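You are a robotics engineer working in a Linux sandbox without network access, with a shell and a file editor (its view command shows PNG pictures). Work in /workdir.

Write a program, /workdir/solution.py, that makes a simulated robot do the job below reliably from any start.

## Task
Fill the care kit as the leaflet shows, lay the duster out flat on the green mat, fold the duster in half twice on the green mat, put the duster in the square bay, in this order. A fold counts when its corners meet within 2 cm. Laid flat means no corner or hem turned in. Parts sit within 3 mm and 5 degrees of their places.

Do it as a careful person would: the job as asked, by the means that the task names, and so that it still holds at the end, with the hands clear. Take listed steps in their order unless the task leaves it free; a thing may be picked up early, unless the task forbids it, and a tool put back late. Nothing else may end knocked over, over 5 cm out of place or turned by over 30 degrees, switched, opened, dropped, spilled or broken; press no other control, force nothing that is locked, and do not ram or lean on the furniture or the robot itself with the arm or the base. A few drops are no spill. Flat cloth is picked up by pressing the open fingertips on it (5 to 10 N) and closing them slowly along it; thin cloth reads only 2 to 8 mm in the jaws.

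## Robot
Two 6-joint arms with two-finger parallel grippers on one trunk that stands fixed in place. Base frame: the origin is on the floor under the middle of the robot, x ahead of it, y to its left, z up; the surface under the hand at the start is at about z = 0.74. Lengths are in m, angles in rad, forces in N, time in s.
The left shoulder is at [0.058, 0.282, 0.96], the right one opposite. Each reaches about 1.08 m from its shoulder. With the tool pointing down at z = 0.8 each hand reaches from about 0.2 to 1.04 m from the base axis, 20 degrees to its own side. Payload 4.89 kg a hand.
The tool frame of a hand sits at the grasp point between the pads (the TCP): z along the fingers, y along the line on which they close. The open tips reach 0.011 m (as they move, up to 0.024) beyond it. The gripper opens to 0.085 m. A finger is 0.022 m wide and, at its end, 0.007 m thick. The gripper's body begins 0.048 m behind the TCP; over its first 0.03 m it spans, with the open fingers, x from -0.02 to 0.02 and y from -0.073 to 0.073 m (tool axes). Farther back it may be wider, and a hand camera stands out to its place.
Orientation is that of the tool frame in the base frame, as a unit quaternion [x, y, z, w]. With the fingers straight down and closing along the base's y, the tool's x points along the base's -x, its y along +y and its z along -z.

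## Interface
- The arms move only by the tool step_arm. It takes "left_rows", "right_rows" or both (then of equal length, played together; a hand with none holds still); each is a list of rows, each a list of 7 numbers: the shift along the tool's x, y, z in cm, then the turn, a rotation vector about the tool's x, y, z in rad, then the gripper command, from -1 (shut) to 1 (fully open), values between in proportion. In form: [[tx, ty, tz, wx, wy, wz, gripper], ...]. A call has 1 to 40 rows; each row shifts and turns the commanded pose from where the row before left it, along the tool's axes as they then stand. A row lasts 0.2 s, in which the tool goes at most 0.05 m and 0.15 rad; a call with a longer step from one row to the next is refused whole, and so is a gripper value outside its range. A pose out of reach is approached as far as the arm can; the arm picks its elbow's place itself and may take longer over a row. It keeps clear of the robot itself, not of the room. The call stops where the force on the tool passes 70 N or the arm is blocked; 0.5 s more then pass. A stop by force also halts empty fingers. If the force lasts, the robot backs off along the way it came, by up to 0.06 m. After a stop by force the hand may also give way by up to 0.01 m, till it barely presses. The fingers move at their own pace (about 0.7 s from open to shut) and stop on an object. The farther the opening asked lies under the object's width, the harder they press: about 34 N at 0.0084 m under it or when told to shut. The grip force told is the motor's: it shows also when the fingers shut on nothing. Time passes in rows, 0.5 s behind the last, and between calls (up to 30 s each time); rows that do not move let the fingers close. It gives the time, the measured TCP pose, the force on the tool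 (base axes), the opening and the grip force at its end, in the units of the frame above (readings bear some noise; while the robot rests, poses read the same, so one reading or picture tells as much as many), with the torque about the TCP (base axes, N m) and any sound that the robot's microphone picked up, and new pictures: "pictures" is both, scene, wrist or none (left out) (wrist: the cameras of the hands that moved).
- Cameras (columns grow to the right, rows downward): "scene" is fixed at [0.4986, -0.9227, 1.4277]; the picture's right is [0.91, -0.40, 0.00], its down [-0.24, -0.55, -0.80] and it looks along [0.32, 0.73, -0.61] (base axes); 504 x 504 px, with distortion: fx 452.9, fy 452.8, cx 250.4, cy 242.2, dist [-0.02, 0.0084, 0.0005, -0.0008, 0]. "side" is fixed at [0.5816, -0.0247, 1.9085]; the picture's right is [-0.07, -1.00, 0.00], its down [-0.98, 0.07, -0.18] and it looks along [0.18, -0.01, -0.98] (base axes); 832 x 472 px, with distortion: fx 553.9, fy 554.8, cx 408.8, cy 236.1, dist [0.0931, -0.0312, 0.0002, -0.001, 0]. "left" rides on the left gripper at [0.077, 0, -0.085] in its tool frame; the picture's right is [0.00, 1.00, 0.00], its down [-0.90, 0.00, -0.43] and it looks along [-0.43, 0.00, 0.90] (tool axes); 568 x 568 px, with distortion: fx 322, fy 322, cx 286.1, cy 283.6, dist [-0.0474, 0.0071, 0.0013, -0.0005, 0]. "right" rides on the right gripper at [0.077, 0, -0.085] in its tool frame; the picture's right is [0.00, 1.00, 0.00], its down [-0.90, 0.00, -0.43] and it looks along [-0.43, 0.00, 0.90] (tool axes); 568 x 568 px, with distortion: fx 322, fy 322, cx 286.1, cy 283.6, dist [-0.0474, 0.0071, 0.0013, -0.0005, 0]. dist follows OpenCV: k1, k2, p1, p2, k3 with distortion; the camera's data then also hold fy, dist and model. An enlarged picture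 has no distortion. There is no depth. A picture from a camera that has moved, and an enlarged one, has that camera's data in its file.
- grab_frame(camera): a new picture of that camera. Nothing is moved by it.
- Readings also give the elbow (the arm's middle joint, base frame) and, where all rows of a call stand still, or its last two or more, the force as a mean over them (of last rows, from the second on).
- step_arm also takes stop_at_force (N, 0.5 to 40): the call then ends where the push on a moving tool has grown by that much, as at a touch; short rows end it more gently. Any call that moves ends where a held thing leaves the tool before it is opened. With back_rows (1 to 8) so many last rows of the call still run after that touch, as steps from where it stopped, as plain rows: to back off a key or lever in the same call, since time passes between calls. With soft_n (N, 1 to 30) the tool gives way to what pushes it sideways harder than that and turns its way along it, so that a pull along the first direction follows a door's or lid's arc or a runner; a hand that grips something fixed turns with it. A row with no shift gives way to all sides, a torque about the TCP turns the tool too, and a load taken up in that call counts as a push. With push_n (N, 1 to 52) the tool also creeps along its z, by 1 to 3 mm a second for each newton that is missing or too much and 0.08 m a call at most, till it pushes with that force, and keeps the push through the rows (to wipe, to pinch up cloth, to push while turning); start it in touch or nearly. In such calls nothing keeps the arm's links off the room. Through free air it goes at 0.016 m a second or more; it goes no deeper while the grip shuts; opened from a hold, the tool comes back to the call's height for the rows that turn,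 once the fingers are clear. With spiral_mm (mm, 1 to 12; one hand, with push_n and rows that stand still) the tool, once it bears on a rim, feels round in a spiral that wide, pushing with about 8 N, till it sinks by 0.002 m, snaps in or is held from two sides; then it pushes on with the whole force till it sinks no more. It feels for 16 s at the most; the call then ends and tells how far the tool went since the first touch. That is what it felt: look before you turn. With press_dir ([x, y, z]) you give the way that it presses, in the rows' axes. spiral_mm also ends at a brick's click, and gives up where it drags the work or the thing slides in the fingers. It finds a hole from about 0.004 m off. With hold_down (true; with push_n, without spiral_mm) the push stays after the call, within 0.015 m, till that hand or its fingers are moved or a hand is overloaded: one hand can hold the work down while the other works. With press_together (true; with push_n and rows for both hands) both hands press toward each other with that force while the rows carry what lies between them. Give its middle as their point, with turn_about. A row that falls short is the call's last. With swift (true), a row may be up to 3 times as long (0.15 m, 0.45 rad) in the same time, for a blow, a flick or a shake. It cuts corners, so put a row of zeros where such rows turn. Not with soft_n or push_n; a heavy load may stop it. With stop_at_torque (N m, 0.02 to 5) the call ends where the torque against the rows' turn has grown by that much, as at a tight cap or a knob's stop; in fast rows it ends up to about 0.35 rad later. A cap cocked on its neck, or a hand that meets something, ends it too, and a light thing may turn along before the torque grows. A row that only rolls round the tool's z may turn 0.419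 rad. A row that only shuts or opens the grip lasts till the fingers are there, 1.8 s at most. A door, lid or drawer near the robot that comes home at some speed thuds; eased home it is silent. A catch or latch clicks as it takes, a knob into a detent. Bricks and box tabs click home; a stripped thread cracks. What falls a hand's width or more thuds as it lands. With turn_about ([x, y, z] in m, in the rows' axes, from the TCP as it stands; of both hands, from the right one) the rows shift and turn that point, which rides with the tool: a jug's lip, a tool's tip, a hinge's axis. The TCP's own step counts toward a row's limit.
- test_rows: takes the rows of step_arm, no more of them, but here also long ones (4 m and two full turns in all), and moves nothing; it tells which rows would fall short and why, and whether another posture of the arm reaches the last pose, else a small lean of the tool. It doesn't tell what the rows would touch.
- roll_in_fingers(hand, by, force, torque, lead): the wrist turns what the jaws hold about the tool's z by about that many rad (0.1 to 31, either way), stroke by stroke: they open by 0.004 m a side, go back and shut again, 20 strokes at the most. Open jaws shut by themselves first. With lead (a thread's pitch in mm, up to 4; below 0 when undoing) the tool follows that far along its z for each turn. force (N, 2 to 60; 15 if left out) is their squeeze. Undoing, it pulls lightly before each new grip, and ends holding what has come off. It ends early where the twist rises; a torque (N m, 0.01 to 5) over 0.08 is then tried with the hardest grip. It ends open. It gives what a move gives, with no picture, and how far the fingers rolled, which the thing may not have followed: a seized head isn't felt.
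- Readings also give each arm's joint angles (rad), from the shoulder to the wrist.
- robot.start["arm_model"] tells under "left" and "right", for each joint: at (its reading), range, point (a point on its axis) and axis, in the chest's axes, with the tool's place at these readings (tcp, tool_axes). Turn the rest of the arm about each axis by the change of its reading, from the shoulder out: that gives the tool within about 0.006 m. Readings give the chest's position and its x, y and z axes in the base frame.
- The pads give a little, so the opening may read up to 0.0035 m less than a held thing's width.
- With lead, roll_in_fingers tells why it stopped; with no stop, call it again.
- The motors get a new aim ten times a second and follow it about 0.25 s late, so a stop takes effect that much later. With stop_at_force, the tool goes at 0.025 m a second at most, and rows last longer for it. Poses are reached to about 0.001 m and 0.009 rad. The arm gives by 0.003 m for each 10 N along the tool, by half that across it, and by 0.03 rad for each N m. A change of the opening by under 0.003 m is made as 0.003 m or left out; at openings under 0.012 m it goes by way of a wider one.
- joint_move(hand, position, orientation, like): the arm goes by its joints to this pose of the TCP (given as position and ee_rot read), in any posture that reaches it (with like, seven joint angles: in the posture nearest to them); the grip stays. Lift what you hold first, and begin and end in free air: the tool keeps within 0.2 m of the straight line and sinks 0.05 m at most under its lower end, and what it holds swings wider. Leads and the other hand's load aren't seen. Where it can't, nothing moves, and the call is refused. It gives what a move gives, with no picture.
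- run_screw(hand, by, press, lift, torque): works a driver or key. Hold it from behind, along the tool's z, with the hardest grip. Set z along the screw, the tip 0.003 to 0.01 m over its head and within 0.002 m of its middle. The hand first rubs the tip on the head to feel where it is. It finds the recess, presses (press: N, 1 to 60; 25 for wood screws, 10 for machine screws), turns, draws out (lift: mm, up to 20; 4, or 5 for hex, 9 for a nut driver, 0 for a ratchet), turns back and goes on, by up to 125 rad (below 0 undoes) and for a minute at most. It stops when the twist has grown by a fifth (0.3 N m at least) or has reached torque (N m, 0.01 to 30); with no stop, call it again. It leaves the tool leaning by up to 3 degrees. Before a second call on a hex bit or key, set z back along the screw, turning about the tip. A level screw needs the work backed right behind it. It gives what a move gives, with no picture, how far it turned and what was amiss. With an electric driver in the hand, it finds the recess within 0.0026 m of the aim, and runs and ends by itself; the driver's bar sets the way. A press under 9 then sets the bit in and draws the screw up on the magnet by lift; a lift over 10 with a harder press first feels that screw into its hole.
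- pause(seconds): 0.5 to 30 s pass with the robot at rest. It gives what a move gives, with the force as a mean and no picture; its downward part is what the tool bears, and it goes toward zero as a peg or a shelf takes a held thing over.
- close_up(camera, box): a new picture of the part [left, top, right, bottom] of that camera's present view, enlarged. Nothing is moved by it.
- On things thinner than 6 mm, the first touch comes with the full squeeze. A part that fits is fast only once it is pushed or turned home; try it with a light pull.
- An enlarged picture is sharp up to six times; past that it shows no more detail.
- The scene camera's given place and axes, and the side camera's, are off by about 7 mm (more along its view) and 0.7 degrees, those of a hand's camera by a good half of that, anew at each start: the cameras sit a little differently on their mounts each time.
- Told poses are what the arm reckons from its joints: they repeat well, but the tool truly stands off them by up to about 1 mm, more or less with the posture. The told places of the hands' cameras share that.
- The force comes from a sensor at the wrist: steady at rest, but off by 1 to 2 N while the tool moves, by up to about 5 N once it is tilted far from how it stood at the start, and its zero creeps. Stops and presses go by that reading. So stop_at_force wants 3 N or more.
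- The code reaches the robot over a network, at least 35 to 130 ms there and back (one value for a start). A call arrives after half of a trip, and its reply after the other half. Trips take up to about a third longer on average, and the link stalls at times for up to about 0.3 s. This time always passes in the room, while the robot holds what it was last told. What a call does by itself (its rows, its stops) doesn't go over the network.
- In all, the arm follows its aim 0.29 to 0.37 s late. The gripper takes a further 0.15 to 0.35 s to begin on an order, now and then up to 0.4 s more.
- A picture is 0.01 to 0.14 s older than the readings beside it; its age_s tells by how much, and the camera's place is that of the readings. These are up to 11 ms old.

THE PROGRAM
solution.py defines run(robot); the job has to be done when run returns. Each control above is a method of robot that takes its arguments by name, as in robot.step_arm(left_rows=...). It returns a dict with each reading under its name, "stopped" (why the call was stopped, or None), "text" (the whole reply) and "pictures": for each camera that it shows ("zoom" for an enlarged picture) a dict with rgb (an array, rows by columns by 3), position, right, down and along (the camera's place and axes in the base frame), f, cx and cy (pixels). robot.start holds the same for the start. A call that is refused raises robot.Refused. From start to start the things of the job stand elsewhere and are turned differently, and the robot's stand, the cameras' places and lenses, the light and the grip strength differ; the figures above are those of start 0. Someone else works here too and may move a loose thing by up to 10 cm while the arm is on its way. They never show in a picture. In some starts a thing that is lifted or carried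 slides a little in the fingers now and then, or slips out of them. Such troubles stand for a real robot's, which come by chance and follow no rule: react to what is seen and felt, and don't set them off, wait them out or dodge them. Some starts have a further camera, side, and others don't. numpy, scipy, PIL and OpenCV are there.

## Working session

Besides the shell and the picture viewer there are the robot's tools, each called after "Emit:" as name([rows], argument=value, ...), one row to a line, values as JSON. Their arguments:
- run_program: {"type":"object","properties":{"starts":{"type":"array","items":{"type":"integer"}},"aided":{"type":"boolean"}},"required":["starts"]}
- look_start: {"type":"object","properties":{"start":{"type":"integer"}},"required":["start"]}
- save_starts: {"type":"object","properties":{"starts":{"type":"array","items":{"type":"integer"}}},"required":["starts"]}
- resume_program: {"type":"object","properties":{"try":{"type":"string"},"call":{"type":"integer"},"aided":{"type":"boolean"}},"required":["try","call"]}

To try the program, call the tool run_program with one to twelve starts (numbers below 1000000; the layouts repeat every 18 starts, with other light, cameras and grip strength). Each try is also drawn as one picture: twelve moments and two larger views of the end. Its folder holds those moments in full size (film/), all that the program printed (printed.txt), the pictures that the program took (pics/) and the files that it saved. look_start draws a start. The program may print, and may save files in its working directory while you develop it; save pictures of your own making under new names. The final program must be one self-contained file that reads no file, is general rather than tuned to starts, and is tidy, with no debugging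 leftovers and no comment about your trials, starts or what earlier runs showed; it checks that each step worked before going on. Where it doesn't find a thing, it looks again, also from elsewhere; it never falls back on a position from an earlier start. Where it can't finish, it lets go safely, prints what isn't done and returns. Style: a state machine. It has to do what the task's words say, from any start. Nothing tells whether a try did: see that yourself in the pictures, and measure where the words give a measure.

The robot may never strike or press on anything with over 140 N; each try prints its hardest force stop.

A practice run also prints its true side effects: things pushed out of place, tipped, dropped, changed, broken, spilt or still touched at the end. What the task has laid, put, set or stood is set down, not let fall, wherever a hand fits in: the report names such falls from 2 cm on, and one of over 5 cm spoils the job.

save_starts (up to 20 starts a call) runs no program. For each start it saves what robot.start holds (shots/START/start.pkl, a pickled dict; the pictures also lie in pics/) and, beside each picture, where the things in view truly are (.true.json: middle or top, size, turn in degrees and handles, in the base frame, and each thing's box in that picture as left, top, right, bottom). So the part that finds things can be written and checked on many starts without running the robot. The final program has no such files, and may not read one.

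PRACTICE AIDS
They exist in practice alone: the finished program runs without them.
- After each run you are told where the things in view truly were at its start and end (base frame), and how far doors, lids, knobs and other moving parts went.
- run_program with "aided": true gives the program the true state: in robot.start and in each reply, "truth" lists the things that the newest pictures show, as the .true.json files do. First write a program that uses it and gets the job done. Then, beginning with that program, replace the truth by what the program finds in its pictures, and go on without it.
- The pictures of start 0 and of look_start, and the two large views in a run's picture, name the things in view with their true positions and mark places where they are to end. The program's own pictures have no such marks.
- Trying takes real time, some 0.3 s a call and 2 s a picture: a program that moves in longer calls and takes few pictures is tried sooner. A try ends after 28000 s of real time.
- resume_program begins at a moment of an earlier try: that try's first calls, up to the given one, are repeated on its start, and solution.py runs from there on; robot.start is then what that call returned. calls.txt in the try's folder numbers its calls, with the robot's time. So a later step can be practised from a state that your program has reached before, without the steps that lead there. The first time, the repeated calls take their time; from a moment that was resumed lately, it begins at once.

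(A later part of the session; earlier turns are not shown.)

```bash
cd /workdir; cat dev/ops.py; python3 dev/ops.py 048 | cut -c1-420; cat dev/fs.py; cat dev/sheet.py
```

```text
import re,sys,glob,ast
import numpy as np
for d in sorted(glob.glob('/workdir/runs/%s_*'%sys.argv[1]),key=lambda d:int(d.split('start')[1])):
    if sys.argv[2:] and d.split('start')[1] not in sys.argv[2:]: continue
    L=open(d+'/log.txt').read().split('\n'); out=[]; S={}
    for l in L:
        if l.startswith('SHAPE'):
            n=int(l.split()[1]); a=float(re.search(r'area ([\d.]+)',l).group(1)); K=np.array(ast.literal_eval(l.split('corners')[1].strip()))
            box=re.search(r'\] \[([\d.]+), ([\d.]+)\] flaw',l); cuts=re.search(r'cuts (\[.*?\])',l).group(1)
            t='%d:%.2f'%(n,a)
            if len(K):
                z=''.join(' %d'%round(1000*(k[2]-.741)) for k in K)
                D=np.linalg.norm(K[:,None]-K,axis=2)*1000; D2=np.linalg.norm(K[:,None,:2]-K[:,:2],axis=2)*1000
                if a>0.84: t+=' %sx%s c%s z%s'%(box.group(1)[:-2],box.group(2)[:-2],cuts.replace(' ',''),z)
                elif D.max()<90: t+=' %sx%s F2 3D%d xy%d z%s'%(box.group(1)[:-2],box.group(2)[:-2],D.max(),D2.max(),z)
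                elif min(max(D[0,1],D[2,3]),max(D[0,3],D[1,2]))<60 and a>0.44: t+=' %sx%s F1 3D%d xy%d z%s'%(box.group(1)[:-2],box.group(2)[:-2],min(max(D[0,1],D[2,3]),max(D[0,3],D[1,2])),min(max(D2[0,1],D2[2,3]),max(D2[0,3],D2[1,2])),z)
            if n in S: out[S[n]]='['+t+']'
            else: S[n]=len(out); out.append('['+t+']')
        m=re.match(r'finish\((\w+),.*,(\w+)\)',l)
        if m: out.append(m.group(1)+('' if m.group(2)=='True' else '-FAIL'))
        m=re.match(r'(smooth|brush_corners|fold_once|fold_again|pack|\w+_x)\(',l)
        if m and m.group(1) in('smooth','brush_corners'): out.append(m.group(1)[:6])
    print(d.split('_')[-1],' '.join(out)); print()
start72 [0:0.17] corner [1:0.30] hem [2:0.59] hem [3:0.93 283x294 c[2,2,1,1] z 3 0 0 0] smooth [4:0.96 292x293 c[4,3,0,2] z 0 1 0 0] [5:0.96 290x292 c[3,3,2,1] z 1 1 0 0] [6:0.49 147x297 F1 3D8 xy8 z 2 0 4 4] [7:0.48 145x293 F1 3D9 xy9 z 1 0 2 2] [8:0.26 155x150 F2 3D19 xy19 z 0 1 4 5] [9:0.26 154x150 F2 3D19 xy19 z 0 0 3 5] [10:0.27 151x155 F2 3D19 xy19 z 5 6 9 11] [11:0.27 151x155 F2 3D19 xy19 z 5 6 9 10]

start73 [0:0.18] corner [1:0.42] hem [2:0.45] hem [3:0.85 277x281 c[6,5,1] z 7 0 0 0] hem [4:0.91 281x292 c[5,7,2] z 2 0 1 0] smooth [5:0.95 292x294 c[3,3,1,22] z 3 0 1 0] brush_ [6:0.95 290x295 c[17,3,3,0] z 2 0 1 0] clean [7:0.93 284x295 c[17,9,6,1] z 3 0 0 1] smooth [8:0.97 294x295 c[17,4,2,1] z 3 0 1 2] brush_ [9:0.96 291x296 c[18,4,3,1] z 2 0 1 2] flip-FAIL [10:0.91 286x289 c[19,2,3,2] z 1 0 1 3] hem [11:0.87 25

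start74 [0:0.23] corner [1:0.55] hem [2:0.79] smooth [3:0.89 292x291 c[2,1,5] z 0 0 0 0] hem [4:0.90 277x292 c[7,6,3,5] z 7 0 0 0] smooth [5:0.97 294x294 c[2,4,4,1] z 5 0 0 0] [6:0.96 291x294 c[0,4,0,3] z 5 0 0 0] [7:0.50 147x299 F1 3D7 xy7 z 2 1 2 9] [8:0.49 145x296 F1 3D57 xy57 z 11 5 5 5] [9:0.25 147x148 F2 3D61 xy61 z 3 9 9 0] [10:0.24 146x147 F2 3D61 xy61 z 3 9 9 0] [11:0.26 151x151 F2 3D59 xy59 z 8 14 15 5] [12

start75 [0:0.18] corner [1:0.38] hem [2:0.35] hem [3:0.44] hem [4:0.43] hem-FAIL [5:0.43] hem-FAIL [6:0.42] hem-FAIL [7:0.38] corner [8:0.41] hem [9:0.83] smooth [10:0.88 291x289 c[4,8,3] z 0 8 3 0] hem [11:0.92 278x293 c[10,7,2,6] z 0 1 2 0] smooth

start76 [0:0.19] corner [1:0.31] hem [2:0.50] hem [3:0.89 278x289 c[4,2,3] z 3 0 3 0] smooth [4:0.95 291x292 c[3,1,13,3] z 4 0 3 0] brush_ [5:0.95 289x294 c[3,1,19,3] z 3 5 3 0] clean [6:0.93 285x294 c[4,1,21,5] z 3 0 2 0] smooth [7:0.96 292x293 c[0,2,19,3] z 0 0 0 0] brush_ [8:0.96 292x293 c[1,2,19,2] z 0 0 0 0] flip [9:0.86 262x294 c[1,2,2,20] z 22 14 5 4] smooth [10:0.85 257x295 c[2,6,7,20] z 20 12 0 4] brush_ [11

start77 [0:0.27] corner [1:0.38] hem [2:0.49] hem [3:0.51] hem [4:0.47] hem-FAIL [5:0.51] hem-FAIL [6:0.51] corner [7:0.38] hem [8:0.48] hem-FAIL [9:0.51] hem [10:0.50] hem [11:0.51] hem

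start78 [0:0.22] corner [1:0.37] hem [2:0.32] hem [3:0.88 267x291 c[4,8,6,2] z 0 1 13 0] smooth [4:0.95 291x289 c[3,3,2,5] z 1 1 11 4] [5:0.95 292x290 c[3,4,4,4] z 1 0 6 3] [6:0.49 147x295 F1 3D10 xy7 z 0 4 10 1] [7:0.44] [8:0.28 153x161 F2 3D42 xy41 z 2 0 6 1] [9:0.27 152x158 F2 3D41 xy40 z 2 0 8 1] [10:0.27 158x156 F2 3D35 xy34 z 8 5 16 6] [11:0.27 159x156 F2 3D36 xy35 z 8 5 15 6]

start79 [0:0.17] corner [1:0.36] hem [2:0.36] hem [3:0.82] smooth [4:0.91 282x290 c[1,2,4,6] z 8 0 5 4] clean [5:0.94 287x293 c[3,5,2,14] z 5 2 0 4] smooth [6:0.97 293x293 c[0,2,1,0] z 3 0 1 4] [7:0.94 288x289 c[0,2,3,2] z 4 0 2 3] [8:0.49 148x295 F1 3D8 xy6 z 6 0 0 6] [9:0.45] [10:0.32]

start80 [0:0.32] corner [1:0.43] hem [2:0.51] hem [3:0.81] smooth [4:0.95 291x289 c[3,3,4,3] z 0 1 0 8] [5:0.96 292x290 c[5,3,2,4] z 1 1 0 7] [6:0.49 148x295 F1 3D4 xy4 z 2 3 0 0] [7:0.52 157x290 F1 3D32 xy32 z 0 1 0 0] [8:0.29 161x161 F2 3D43 xy43 z 0 2 5 5] [9:0.28 158x159 F2 3D42 xy42 z 0 2 5 5] [10:0.29 162x160 F2 3D43 xy42 z 5 7 10 10] [11:0.29 162x160 F2 3D43 xy42 z 5 7 9 9]

start81 [0:0.19] corner [1:0.52] hem [2:0.48] hem-FAIL [3:0.48] hem [4:0.93 287x290 c[13,5,6,2] z 8 0 19 0] smooth [5:0.95 292x290 c[11,3,3,2] z 7 0 16 0] brush_ [6:0.95 292x290 c[10,4,3,2] z 7 0 16 0] clean [7:0.92 280x292 c[16,1,4,7] z 9 0 11 0] smooth [8:0.96 293x290 c[5,2,3,5] z 9 0 7 0] [9:0.94 289x288 c[4,3,4,5] z 7 0 2 0] [10:0.49 148x294 F1 3D9 xy7 z 8 0 0 2] [11:0.49 146x296 F1 3D8 xy7 z 6 3 0 0] [12:0.26 15

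start82 [0:0.23] corner [1:0.41] hem [2:0.41] hem [3:0.41] hem [4:0.81] smooth [5:0.92 283x288 c[10,4,3,1] z 5 0 3 4] brush_ [6:0.92 284x289 c[10,4,3,2] z 5 0 2 4] clean [7:0.91 278x288 c[6,4,5,2] z 3 0 1 4] smooth [8:0.95 290x290 c[3,3,4,4] z 3 0 3 4] [9:0.94 288x290 c[5,5,4,3] z 3 0 4 5] [10:0.49 147x294 F1 3D8 xy6 z 7 2 0 0] [11:0.49 146x295 F1 3D7 xy5 z 7 1 0 0] [12:0.27 156x151 F2 3D20 xy20 z 0 6 2 7] [13:0.26 1

start83 [0:0.23] corner [1:0.27] hem [2:0.52] hem [3:0.92 285x288 c[1,8,5,2] z 15 5 1 0] smooth [4:0.94 292x287 c[1,5,1,1] z 10 4 2 0] [5:0.95 290x289 c[2,4,2,4] z 6 2 4 1] [6:0.49 148x293 F1 3D8 xy4 z 11 6 0 3] [7:0.49 147x294 F1 3D57 xy57 z 3 6 0 3] [8:0.26 154x152 F2 3D63 xy62 z 0 12 0 1] [9:0.25 150x148 F2 3D61 xy60 z 0 11 0 1] [10:0.27 153x156 F2 3D63 xy62 z 7 17 5 6] [11:0.27 154x156 F2 3D63 xy62 z 6 16 5 6]

exec(open('/workdir/dev/lib.py').read())
# fs.py H crop run:start:n ...
H=int(sys.argv[1]); cols=int(sys.argv[2]); ims=[]
for a in sys.argv[3:]:
    r,s,ns=a.split(':')
    for n in ns.split(','):
        im=cv2.imread('/workdir/runs/%s_start%s/s%02d.png'%(r,s,int(n)))[:,:,::-1].copy()
        L=[l for l in open('/workdir/runs/%s_start%s/log.txt'%(r,s)) if l.startswith('SHAPE %s '%n)][-1]
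        a=float(re.search(r'area ([\d.]+)',L).group(1)); h,w=im.shape[:2]
        k=115 if a<0.33 else 185
        im=np.ascontiguousarray(im[h//2-k:h//2+k,w//2-k:w//2+k]); im=cv2.resize(im,(H,H),interpolation=cv2.INTER_CUBIC); cv2.putText(im,'%s.%s'%(s,n),(4,16),0,0.55,(255,255,255),2); ims.append(im)
tile(ims,cols,H=H)
exec(open('/workdir/dev/lib.py').read())
# sheet.py run first last H [starts]
run,a,b,H=sys.argv[1],int(sys.argv[2]),int(sys.argv[3]),int(sys.argv[4]); ims=[]
D=sorted(glob.glob('/workdir/runs/%s_*'%run),key=lambda d:int(d.split('start')[1]))
if sys.argv[5:]: D=[d for d in D if d.split('start')[1] in sys.argv[5:]]
for d in D:
    F=sorted(glob.glob(d+'/s[0-9]*.png')); F=F[a:b] if b else F[a:]
    n=(b-a) if b else -a
    row=[cv2.imread(f)[:,:,::-1] for f in F]
    if row: ims+=row+[np.zeros_like(row[0])]*(n-len(row))
tile(ims,n*max(1,int(1900/(n*H*1.25))),H=H)
```

```bash
cd /workdir; python3 dev/fs.py 320 6 048:75:3,4,5,6,7,8 048:77:2,3,4,5,8,10 048:73:4,5,6,8,9,10 048:76:3,4,5,8,9,10; for s in 75 77; do grep -A12 "^SHAPE [45] " runs/048_start$s/log.txt | grep -v " pic " | cut -c1-220 | head -32; done
```

```text
SHAPE 4  area 0.431 open 0.44 top 0.775 box [0.7225, 0.0395, 0.0017] [206.0, 282.0] flaw 127 cuts [14, 4] D [282, 98, 202, 160, 253, 109] corners [[0.62, 0.179, 0.741], [0.626, -0.103, 0.741], [0.767, -0.027, 0.741], [0.
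best_pair(S) -> (2.9,(([0.6235, 0.1808],1.477,[0.5724, -0.82],False,0),([0.8413, 0.0131],1.837,[-0.9217, -0.388],True,0.003649)))
survey() -> lay_by_hem
   #86 t=232/493 rest<pinch<lay_by_hem  l[0.6214, 0.4397, 0.9794] F[-0.1, 0.5, 0.3] w85.2 r[0.6203, -0.3602, 0.9797] F[0.2, 0.2, -0.1] w36.4 
   #87 t=238/498 hover<pinch<lay_by_hem  l[0.6304, 0.1584, 0.7848] F[-0.3, 0.8, 0.1] w36.0 r[0.8191, 0.0038, 0.7841] F[0.1, 0.8, 0.5] w36.4 
   #88 t=239/502 pinch<lay_by_hem {'stop_at_force': 4} l[0.6333, 0.1585, 0.7672] F[0.0, 0.8, 1.0] w36.0 r[0.8199, 0.0027, 0.7666] F[0.3, 0.7, 0.5] w36.4 
   #89 t=240/504 pinch<lay_by_hem {'push_n': 9} l[0.6329, 0.1584, 0.7657] F[-0.6, 0.0, 7.1] w36.0 r[0.82, 0.0026, 0.7646] F[-1.2, 1.1, 9.3] w36.8 
   #90 t=243/514 pinch<lay_by_hem {'push_n': 9} l[0.6308, 0.1469, 0.7665] F[0.1, -0.5, 7.9] w0.0 r[0.8151, -0.0078, 0.7665] F[0.4, -0.7, 10.1] w4.4 
pinch({left:([0.6319, 0.1585],[-0.221, -0.9753],0.036,0.95),right:([0.8202, 0.0027],[-0.4969, -0.8678],0.036,0.95)}) -> False
   #91 t=244/518 let_go<finish<lay_by_hem {'stop_at_force': 3} l[0.6307, 0.147, 0.7668] F[0.3, -0.2, 3.5] w0.0 r[0.815, -0.0078, 0.7666] F[1.0, -0.4, 7.1] w4.4 
   #92 t=246/527 let_go<finish<lay_by_hem  l[0.6305, 0.1468, 0.7667] F[-1.0, -0.5, 1.9] w35.6 r[0.8149, -0.0079, 0.7665] F[0.4, 0.7, -0.1] w36.4 
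   #93 t=248/532 let_go<finish<lay_by_hem  l[0.6309, 0.1476, 0.834] F[-0.8, 0.0, -0.2] w36.0 r[0.8143, -0.0091, 0.833] F[0.2, 0.0, 0.0] w36.4 
finish(hem,(left,right),False) -> survey
--
SHAPE 5  area 0.434 open 0.44 top 0.772 box [0.7233, 0.0412, -0.0369] [207.0, 281.0] flaw 122 cuts [13] D [282, 104, 202, 156, 271, 109] corners [[0.625, 0.185, 0.741], [0.619, -0.097, 0.741], [0.766, -0.046, 0.741], [0.
best_pair(S) -> (4.085,(([0.6263, 0.1852],1.481,[0.6695, -0.7428],False,0),([0.8342, 0.0026],1.869,[-0.8764, -0.4815],False,0)))
survey() -> lay_by_hem
   #97 t=258/544 rest<pinch<lay_by_hem  l[0.6184, 0.4391, 0.9796] F[-0.1, 0.4, -0.1] w85.2 r[0.6199, -0.3607, 0.9798] F[0.5, 0.1, -0.4] w36.4 
   #98 t=264/552 hover<pinch<lay_by_hem  l[0.6369, 0.1604, 0.7834] F[0.0, -0.2, -0.7] w40.8 r[0.8148, -0.0107, 0.7835] F[0.7, 0.1, 0.1] w41.6 
   #99 t=266/558 pinch<lay_by_hem {'stop_at_force': 4} l[0.6372, 0.1612, 0.768] F[-0.2, 0.4, 1.6] w40.8 r[0.8143, -0.0102, 0.7673] F[0.5, 1.2, 0.1] w41.6 
   #100 t=267/562 pinch<lay_by_hem {'push_n': 9} l[0.6371, 0.161, 0.7664] F[-1.1, 0.8, 5.6] w41.2 r[0.8143, -0.0111, 0.7641] F[-0.8, 0.3, 6.5] w41.6 
   #101 t=270/580 pinch<lay_by_hem {'push_n': 9} l[0.6366, 0.1468, 0.7674] F[-0.7, -0.9, 9.3] w0.0 r[0.8086, -0.0228, 0.7662] F[-0.7, -0.3, 9.0] w4.4 
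pinch({left:([0.6374, 0.1608],[-0.0966, -0.9953],0.041,0.95),right:([0.8143, -0.0111],[-0.419, -0.908],0.041,0.95)}) -> False
   #102 t=271/586 let_go<finish<lay_by_hem {'stop_at_force': 3} l[0.6363, 0.147, 0.7676] F[0.5, -1.2, 7.7] w0.0 r[0.8087, -0.0226, 0.7664] F[-0.9, 0.5, 5.9] w4.4 
   #103 t=273/597 let_go<finish<lay_by_hem  l[0.6361, 0.1466, 0.7683] F[-0.9, 0.3, 0.6] w35.6 r[0.8088, -0.0226, 0.7669] F[0.8, 0.4, -0.1] w36.4 
   #104 t=275/601 let_go<finish<lay_by_hem  l[0.6358, 0.1472, 0.835] F[-0.5, -0.2, -0.6] w36.0 r[0.8082, -0.0227, 0.8335] F[0.1, 0.5, 0.2] w36.4 
finish(hem,(left,right),False) -> survey
SHAPE 4  area 0.475 open 0.48 top 0.76 box [0.7443, -0.1055, -0.0743] [243.0, 275.0] flaw 144 cuts [7] D [260, 237, 269, 278, 346, 43] corners [[0.873, -0.251, 0.749], [0.614, -0.234, 0.741], [0.679, 0.036, 0.743], [0.61
best_pair(S) -> (3.47,(([0.6151, -0.2398],1.637,[0.71, 0.7042],True,0.006765),([0.8781, -0.2493],1.085,[-0.6437, 0.7653],False,0)))
survey() -> lay_by_hem
   #88 t=245/447 rest<pinch<lay_by_hem  l[0.6192, 0.2904, 0.9796] F[0.3, 0.2, 0.0] w36.0 r[0.619, -0.5105, 0.9784] F[0.3, 0.4, 0.4] w84.8 
   #89 t=250/450 hover<pinch<lay_by_hem  l[0.6337, -0.2138, 0.7829] F[0.0, 0.3, 0.8] w36.0 r[0.8709, -0.2384, 0.7846] F[0.6, 0.4, 0.3] w40.0 
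   #90 t=252/452 pinch<lay_by_hem {'stop_at_force': 4} l[0.6327, -0.2135, 0.7671] F[0.2, 0.1, 0.6] w36.0 r[0.869, -0.2386, 0.7665] F[0.6, 0.0, 0.5] w40.0 
   #91 t=253/455 pinch<lay_by_hem {'push_n': 9} l[0.6328, -0.2139, 0.7649] F[-1.4, 0.8, 9.5] w36.5 r[0.8691, -0.2389, 0.7647] F[-1.2, -0.8, 9.8] w40.8 
   #92 t=260/476 pinch<lay_by_hem {'push_n': 9} l[0.6344, -0.2031, 0.7667] F[0.1, -0.3, 9.1] w8.0 r[0.869, -0.2371, 0.7666] F[-1.0, 1.4, 9.0] w10.4 
pinch({left:([0.6328, -0.2136],[0.037, 0.9993],0.036,0.95),right:([0.8691, -0.2386],[-0.6437, 0.7653],0.04,0)}) -> True
   #93 t=261/480 follow<carry<lay_by_hem  l[0.6319, -0.2127, 0.8393] F[-0.1, 0.6, 0.0] w0.0 r[0.869, -0.2401, 0.8399] F[0.3, 0.2, -0.4] w9.9 STOP stopped in row 2 (left hand): the held thing left the tool; the commanded 
carry({left:(([0.6328, -0.2136],0.08)),right:(([0.8691, -0.2386],0.08))}) -> False
   #94 t=263/484 let_go<finish<lay_by_hem  l[0.6322, -0.2125, 0.7931] F[0.2, 0.4, 0.4] w0.0 r[0.8693, -0.2399, 0.7934] F[0.5, 0.4, 0.1] w9.9 
   #95 t=265/493 let_go<finish<lay_by_hem {'stop_at_force': 3} l[0.6322, -0.2125, 0.7691] F[-0.1, 0.2, 0.4] w0.0 r[0.8682, -0.2404, 0.7703] F[0.4, 0.1, 1.8] w9.9 STOP stopped in row 7 (right hand): the force on the tool 
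--
SHAPE 5  area 0.512 open 0.53 top 0.759 box [0.7681, -0.1258, -0.0133] [258.0, 255.0] flaw 127 cuts [4] D [267, 238, 277, 284, 368, 49] corners [[0.909, -0.263, 0.749], [0.642, -0.253, 0.741], [0.684, 0.028, 0.741], [0.6
best_pair(S) -> (2.635,(([0.6412, -0.2528],1.631,[0.6854, 0.7281],True,0.003698),([0.918, -0.2594],1.179,[-0.8067, 0.591],False,0)))
survey() -> lay_by_hem
   #101 t=281/516 rest<pinch<lay_by_hem  l[0.6197, 0.2892, 0.9796] F[-0.2, 0.1, 0.3] w36.0 r[0.6209, -0.5109, 0.9821] F[0.1, 0.6, 0.2] w85.1 
   #102 t=285/521 hover<pinch<lay_by_hem  l[0.6566, -0.2258, 0.783] F[0.0, 0.2, 0.5] w40.8 r[0.9036, -0.233, 0.7838] F[0.7, 0.4, -0.1] w40.8 
   #103 t=287/526 pinch<lay_by_hem {'stop_at_force': 4} l[0.6546, -0.2261, 0.7664] F[0.1, 0.1, 0.5] w40.8 r[0.9041, -0.2333, 0.7665] F[0.5, -0.3, 0.5] w40.8 
   #104 t=288/530 pinch<lay_by_hem {'push_n': 9} l[0.6547, -0.2262, 0.7647] F[-1.1, 0.6, 9.2] w41.6 r[0.9043, -0.2333, 0.7634] F[-1.2, -0.3, 7.5] w41.6 
   #105 t=295/556 pinch<lay_by_hem {'push_n': 9} l[0.6549, -0.2135, 0.7669] F[0.4, -1.7, 8.0] w7.2 r[0.9062, -0.2206, 0.767] F[-1.3, -2.1, 9.2] w7.2 
pinch({left:([0.6542, -0.2263],[-0.0, 1.0],0.041,0.95),right:([0.9044, -0.2337],[0.0426, 0.9991],0.041,0.95)}) -> True
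   #106 t=296/561 follow<carry<lay_by_hem  l[0.6536, -0.2255, 0.8389] F[-0.4, 0.4, -0.2] w0.0 r[0.9036, -0.2333, 0.8385] F[0.4, 0.2, -0.7] w3.2 STOP stopped in row 2 (left hand): the held thing left the tool; the command
carry({left:(([0.6542, -0.2263],0.08)),right:(([0.9044, -0.2337],0.08))}) -> False
   #107 t=298/565 let_go<finish<lay_by_hem  l[0.6533, -0.2254, 0.7937] F[0.6, 0.1, 0.5] w0.0 r[0.9033, -0.2331, 0.7934] F[0.8, 0.3, 0.8] w2.9 
   #108 t=300/571 let_go<finish<lay_by_hem {'stop_at_force': 3} l[0.6533, -0.2253, 0.7686] F[0.0, 0.1, 0.9] w0.0 r[0.9041, -0.2334, 0.7695] F[-0.2, 0.3, 2.2] w3.2 
```

View /workdir/dev/m.png

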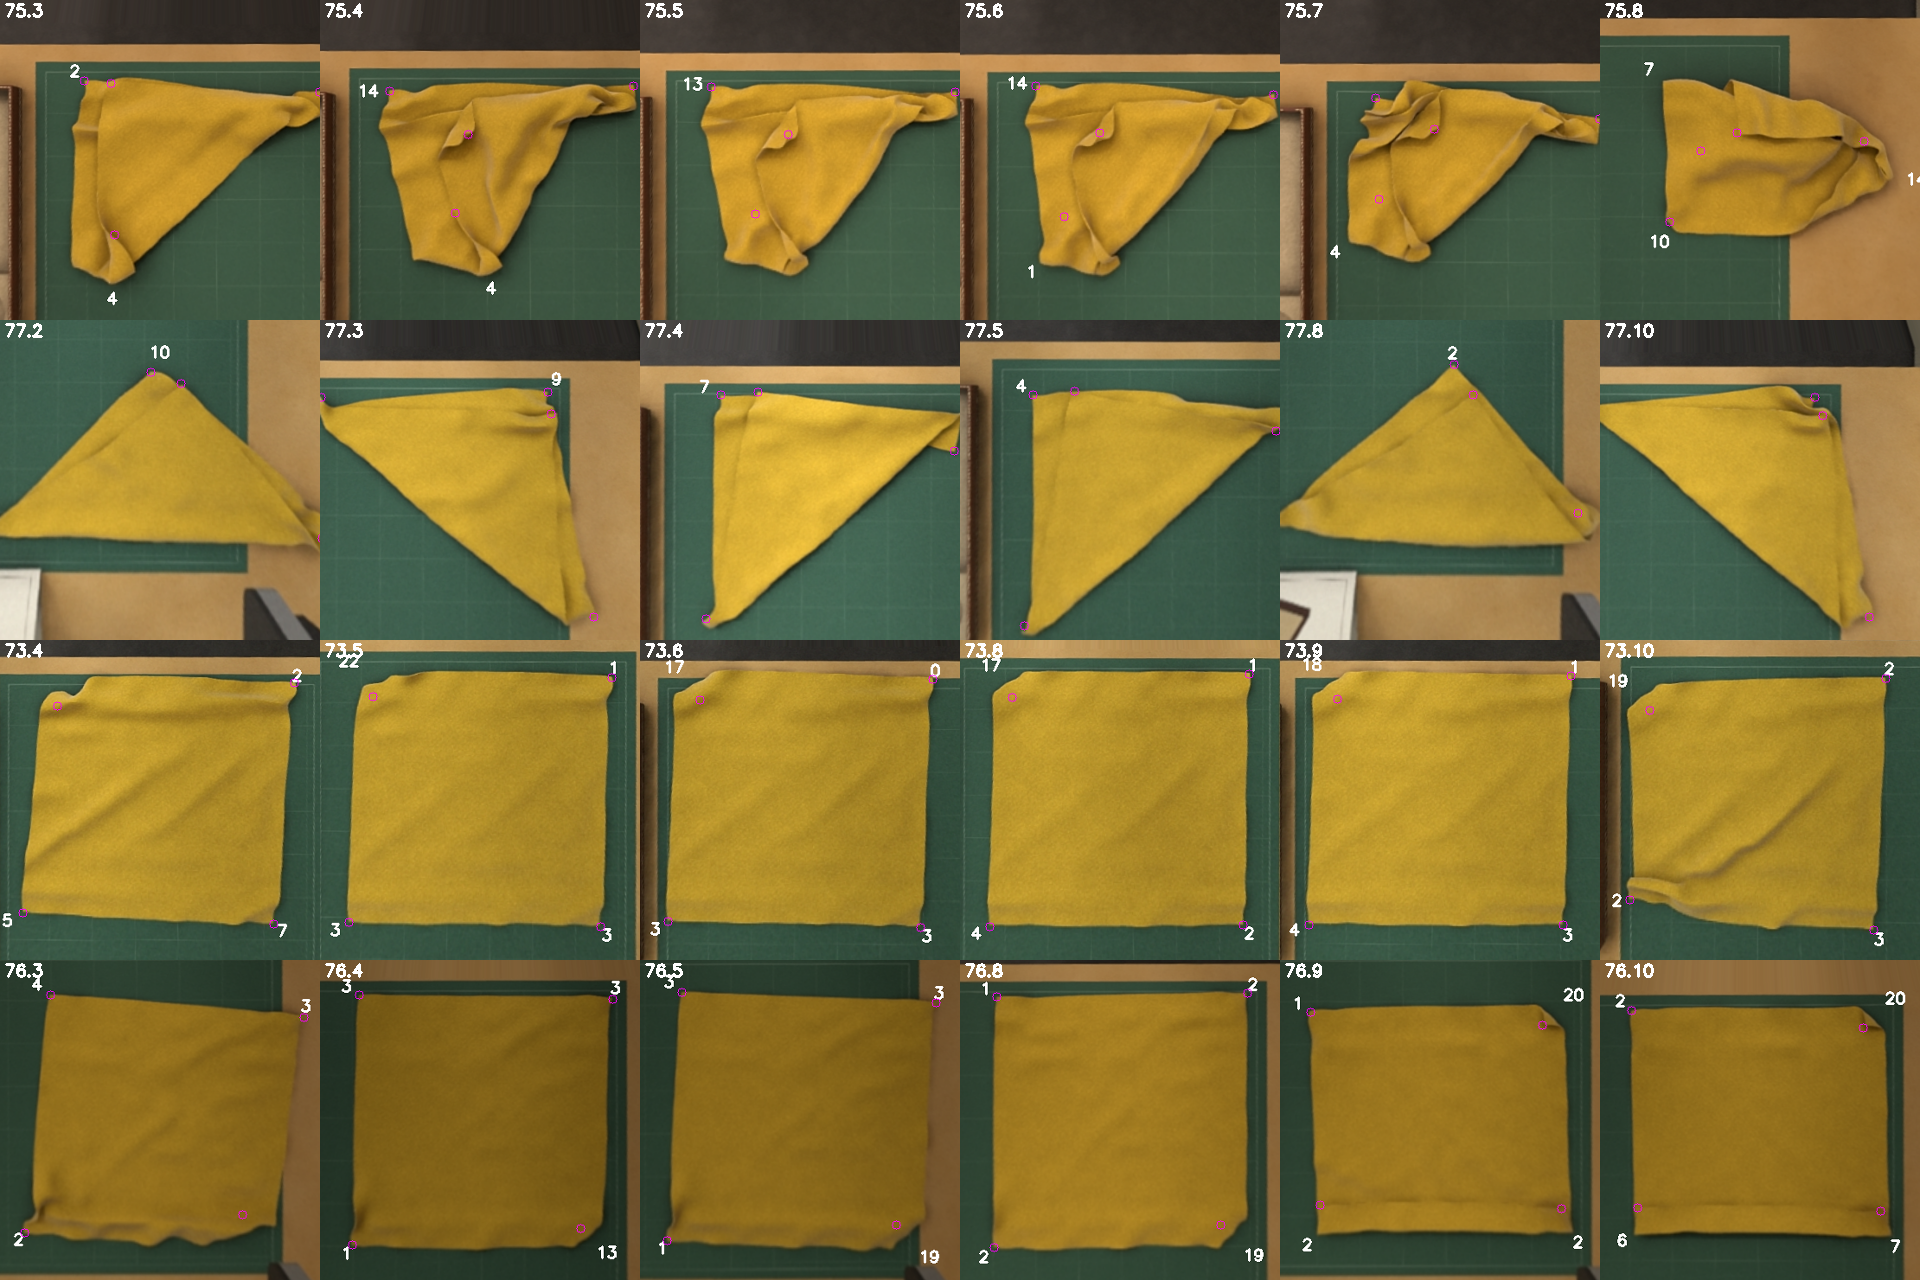

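```bash
cd /workdir; cat dev/check.py; echo; cat dev/lib.py; cp src/r_spread.py dev/r_spread_old.py; cp src/q_cloth.py dev/q_cloth_old.py; cp src/s_fold.py dev/s_fold_old2.py; grep -n "slide(" src/*.py
```

```text
import os; os.makedirs('/tmp/chk_start0',exist_ok=True); os.chdir('/tmp/chk_start0'); exec(open('/workdir/dev/devrun.py').read()); print('ok')

import glob,os,pickle,json,time,sys
for _f in sorted(glob.glob('/workdir/src/[a-y]_*.py')): exec(compile(open(_f).read(),_f,'exec'))
np.set_printoptions(precision=4,suppress=True,linewidth=200)
def tile(ims,cols,out='/workdir/dev/m.png',H=None):
    ims=[np.clip(i,0,255).astype(np.uint8) for i in ims]
    if H: ims=[cv2.resize(i,(int(i.shape[1]*H/i.shape[0]),H),interpolation=cv2.INTER_AREA) for i in ims]
    h=max(i.shape[0] for i in ims); ims=[np.pad(i,((0,h-i.shape[0]),(0,0),(0,0))) for i in ims]
    rows=[np.hstack(ims[i:i+cols]) for i in range(0,len(ims),cols)]
    W=max(r.shape[1] for r in rows)
    cv2.imwrite(out,np.vstack([np.pad(r,((0,0),(0,W-r.shape[1]),(0,0))) for r in rows])[:,:,::-1])
import re,ast
def picfile(run,n):
    L=[int(m) for m in re.findall(r'#(\d+) pic',open('/workdir/runs/%s/log.txt'%run).read())]
    F=[f for f in sorted(glob.glob('/workdir/runs/%s/pics/*.png'%run),key=lambda f:int(os.path.basename(f).split('_')[0])) if not os.path.basename(f).startswith('000')]
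    return F[L.index(n)]
def load(run,n):
    f=picfile(run,n); p=json.load(open(f[:-3]+'json')); p['rgb']=cv2.imread(f)[:,:,::-1]; h=f.split('_')[-1][:-4]
    txt=open('/workdir/runs/%s/log.txt'%run).read()
    cal='/workdir/runs/%s/cal.pkl'%run
    if os.path.exists(cal):
        C=pickle.load(open(cal,'rb')); return View(p,mount=C['mount'][h],bench=C['bench'][h])
    M=[ast.literal_eval(m) for m in re.findall(r'fit_mat.*-> (.*)',txt)]
    rgb=cv2.imread(picfile(run,3 if h=='left' else 10))[:,:,::-1].astype(np.float32)
    return View(p,mount=np.array(M[h=='right'][1]),bench=np.median(tones(rgb[is_wood(rgb)]),0))
src/q_cloth.py:152:    def slide(self, starts, ends, gap=SHUT, turn=0.0):
src/r_spread.py:66:        self.duster.slide({h: start + SIDE[h] * 0.115 * along for h in HANDS}, {h: end + (0, SIDE[h] * 0.115) for h in HANDS})
src/s_fold.py:61:        duster.slide({"right": shape.pose[:2]}, {"right": duster.expected}, gap=0.08, turn=station.mat[2] - shape.pose[2] - np.pi)
src/s_fold.py:163:        duster.slide({"left": shape.pose[:2]}, {"left": duster.expected}, gap=0.08, turn=station.mat[2] - shape.pose[2])
```

```bash
cd /workdir; for d in runs/048_*; do echo $d $(grep -h "^STRETCH" $d/log.txt) "|" $(grep -h "^SHAPE" $d/log.txt | grep " c area 0.4\| c area 0.50" | head -1 | sed 's/.*D \[/D [/' | cut -c1-40); done; grep -B22 "^STRETCH" runs/048_start72/log.txt | grep "slide" | cut -c1-250
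```

```text
runs/048_start72 STRETCH side ([289, 291, 288, 293], [0, 1, 0, 0]) -> ([289, 291, 292, 294], [1, 1, 0, 0]) | D [8, 5, 297, 295, 302, 290] corners [[0
runs/048_start73 |
runs/048_start74 STRETCH side ([288, 291, 294, 291], [5, 0, 0, 0]) -> ([290, 290, 296, 287], [5, 0, 0, 0]) | D [293, 298, 8, 7, 300, 291] corners [[0
runs/048_start75 |
runs/048_start76 |
runs/048_start77 |
runs/048_start78 STRETCH side ([292, 288, 286, 289], [1, 1, 11, 4]) -> ([290, 292, 290, 291], [1, 0, 6, 3]) | D [8, 11, 297, 295, 302, 290] corners [[
runs/048_start79 STRETCH diag ([289, 290, 294, 292], [3, 0, 1, 4]) -> ([290, 295, 294, 291], [4, 0, 2, 3]) | D [9, 8, 297, 297, 303, 291] corners [[0
runs/048_start80 STRETCH side ([291, 294, 294, 280], [0, 1, 0, 8]) -> ([293, 292, 295, 287], [1, 1, 0, 7]) | D [297, 297, 5, 4, 300, 294] corners [[0
runs/048_start81 STRETCH diag ([291, 289, 290, 284], [9, 0, 7, 0]) -> ([288, 295, 294, 288], [7, 0, 2, 0]) | D [10, 7, 295, 297, 302, 290] corners [[
runs/048_start82 STRETCH side ([293, 291, 286, 289], [3, 0, 3, 4]) -> ([294, 289, 288, 290], [3, 0, 4, 5]) | D [294, 295, 9, 7, 300, 289] corners [[0
runs/048_start83 STRETCH diag ([286, 288, 289, 288], [10, 4, 2, 0]) -> ([294, 290, 294, 292], [6, 2, 4, 1]) | D [293, 296, 9, 7, 297, 292] corners [[0
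   #86 t=210/422 slide<f1 {'stop_at_force': 3} l[0.8877, 0.0282, 0.766] F[-0.1, 0.3, 1.6] w0.0 r[0.6357, 0.036, 0.7657] F[-0.7, 0.1, 0.1] w0.0 
   #87 t=212/425 slide<f1 {'push_n': 4} l[0.8972, 0.0287, 0.7663] F[-4.5, 0.2, 4.9] w0.0 r[0.6253, 0.0373, 0.7656] F[3.6, -0.7, 3.6] w0.0 
   #88 t=214/429 slide<f1  l[0.8986, 0.0291, 0.8248] F[-0.3, 0.0, -0.5] w0.0 r[0.6238, 0.0371, 0.8231] F[0.8, 0.2, -0.1] w0.0 
   #90 t=223/438 hover<slide<f1  l[0.6342, -0.2175, 0.7932] F[-0.1, 0.2, 1.1] w0.0 r[0.8908, -0.2219, 0.7953] F[0.6, 0.0, 0.0] w0.0 
   #91 t=226/441 slide<f1 {'stop_at_force': 3} l[0.6314, -0.2184, 0.766] F[-0.8, 0.4, 2.4] w0.0 r[0.8885, -0.2211, 0.766] F[0.6, 0.8, 0.2] w0.0 
   #92 t=227/445 slide<f1 {'push_n': 4} l[0.6204, -0.2184, 0.766] F[1.2, -0.4, 2.2] w0.0 r[0.8999, -0.2208, 0.7654] F[-3.7, 0.0, 5.1] w0.0 
   #93 t=229/448 slide<f1  l[0.6209, -0.2186, 0.8241] F[-0.6, -0.1, 0.4] w0.0 r[0.9007, -0.2212, 0.8226] F[0.1, 0.4, -0.3] w0.0 
```

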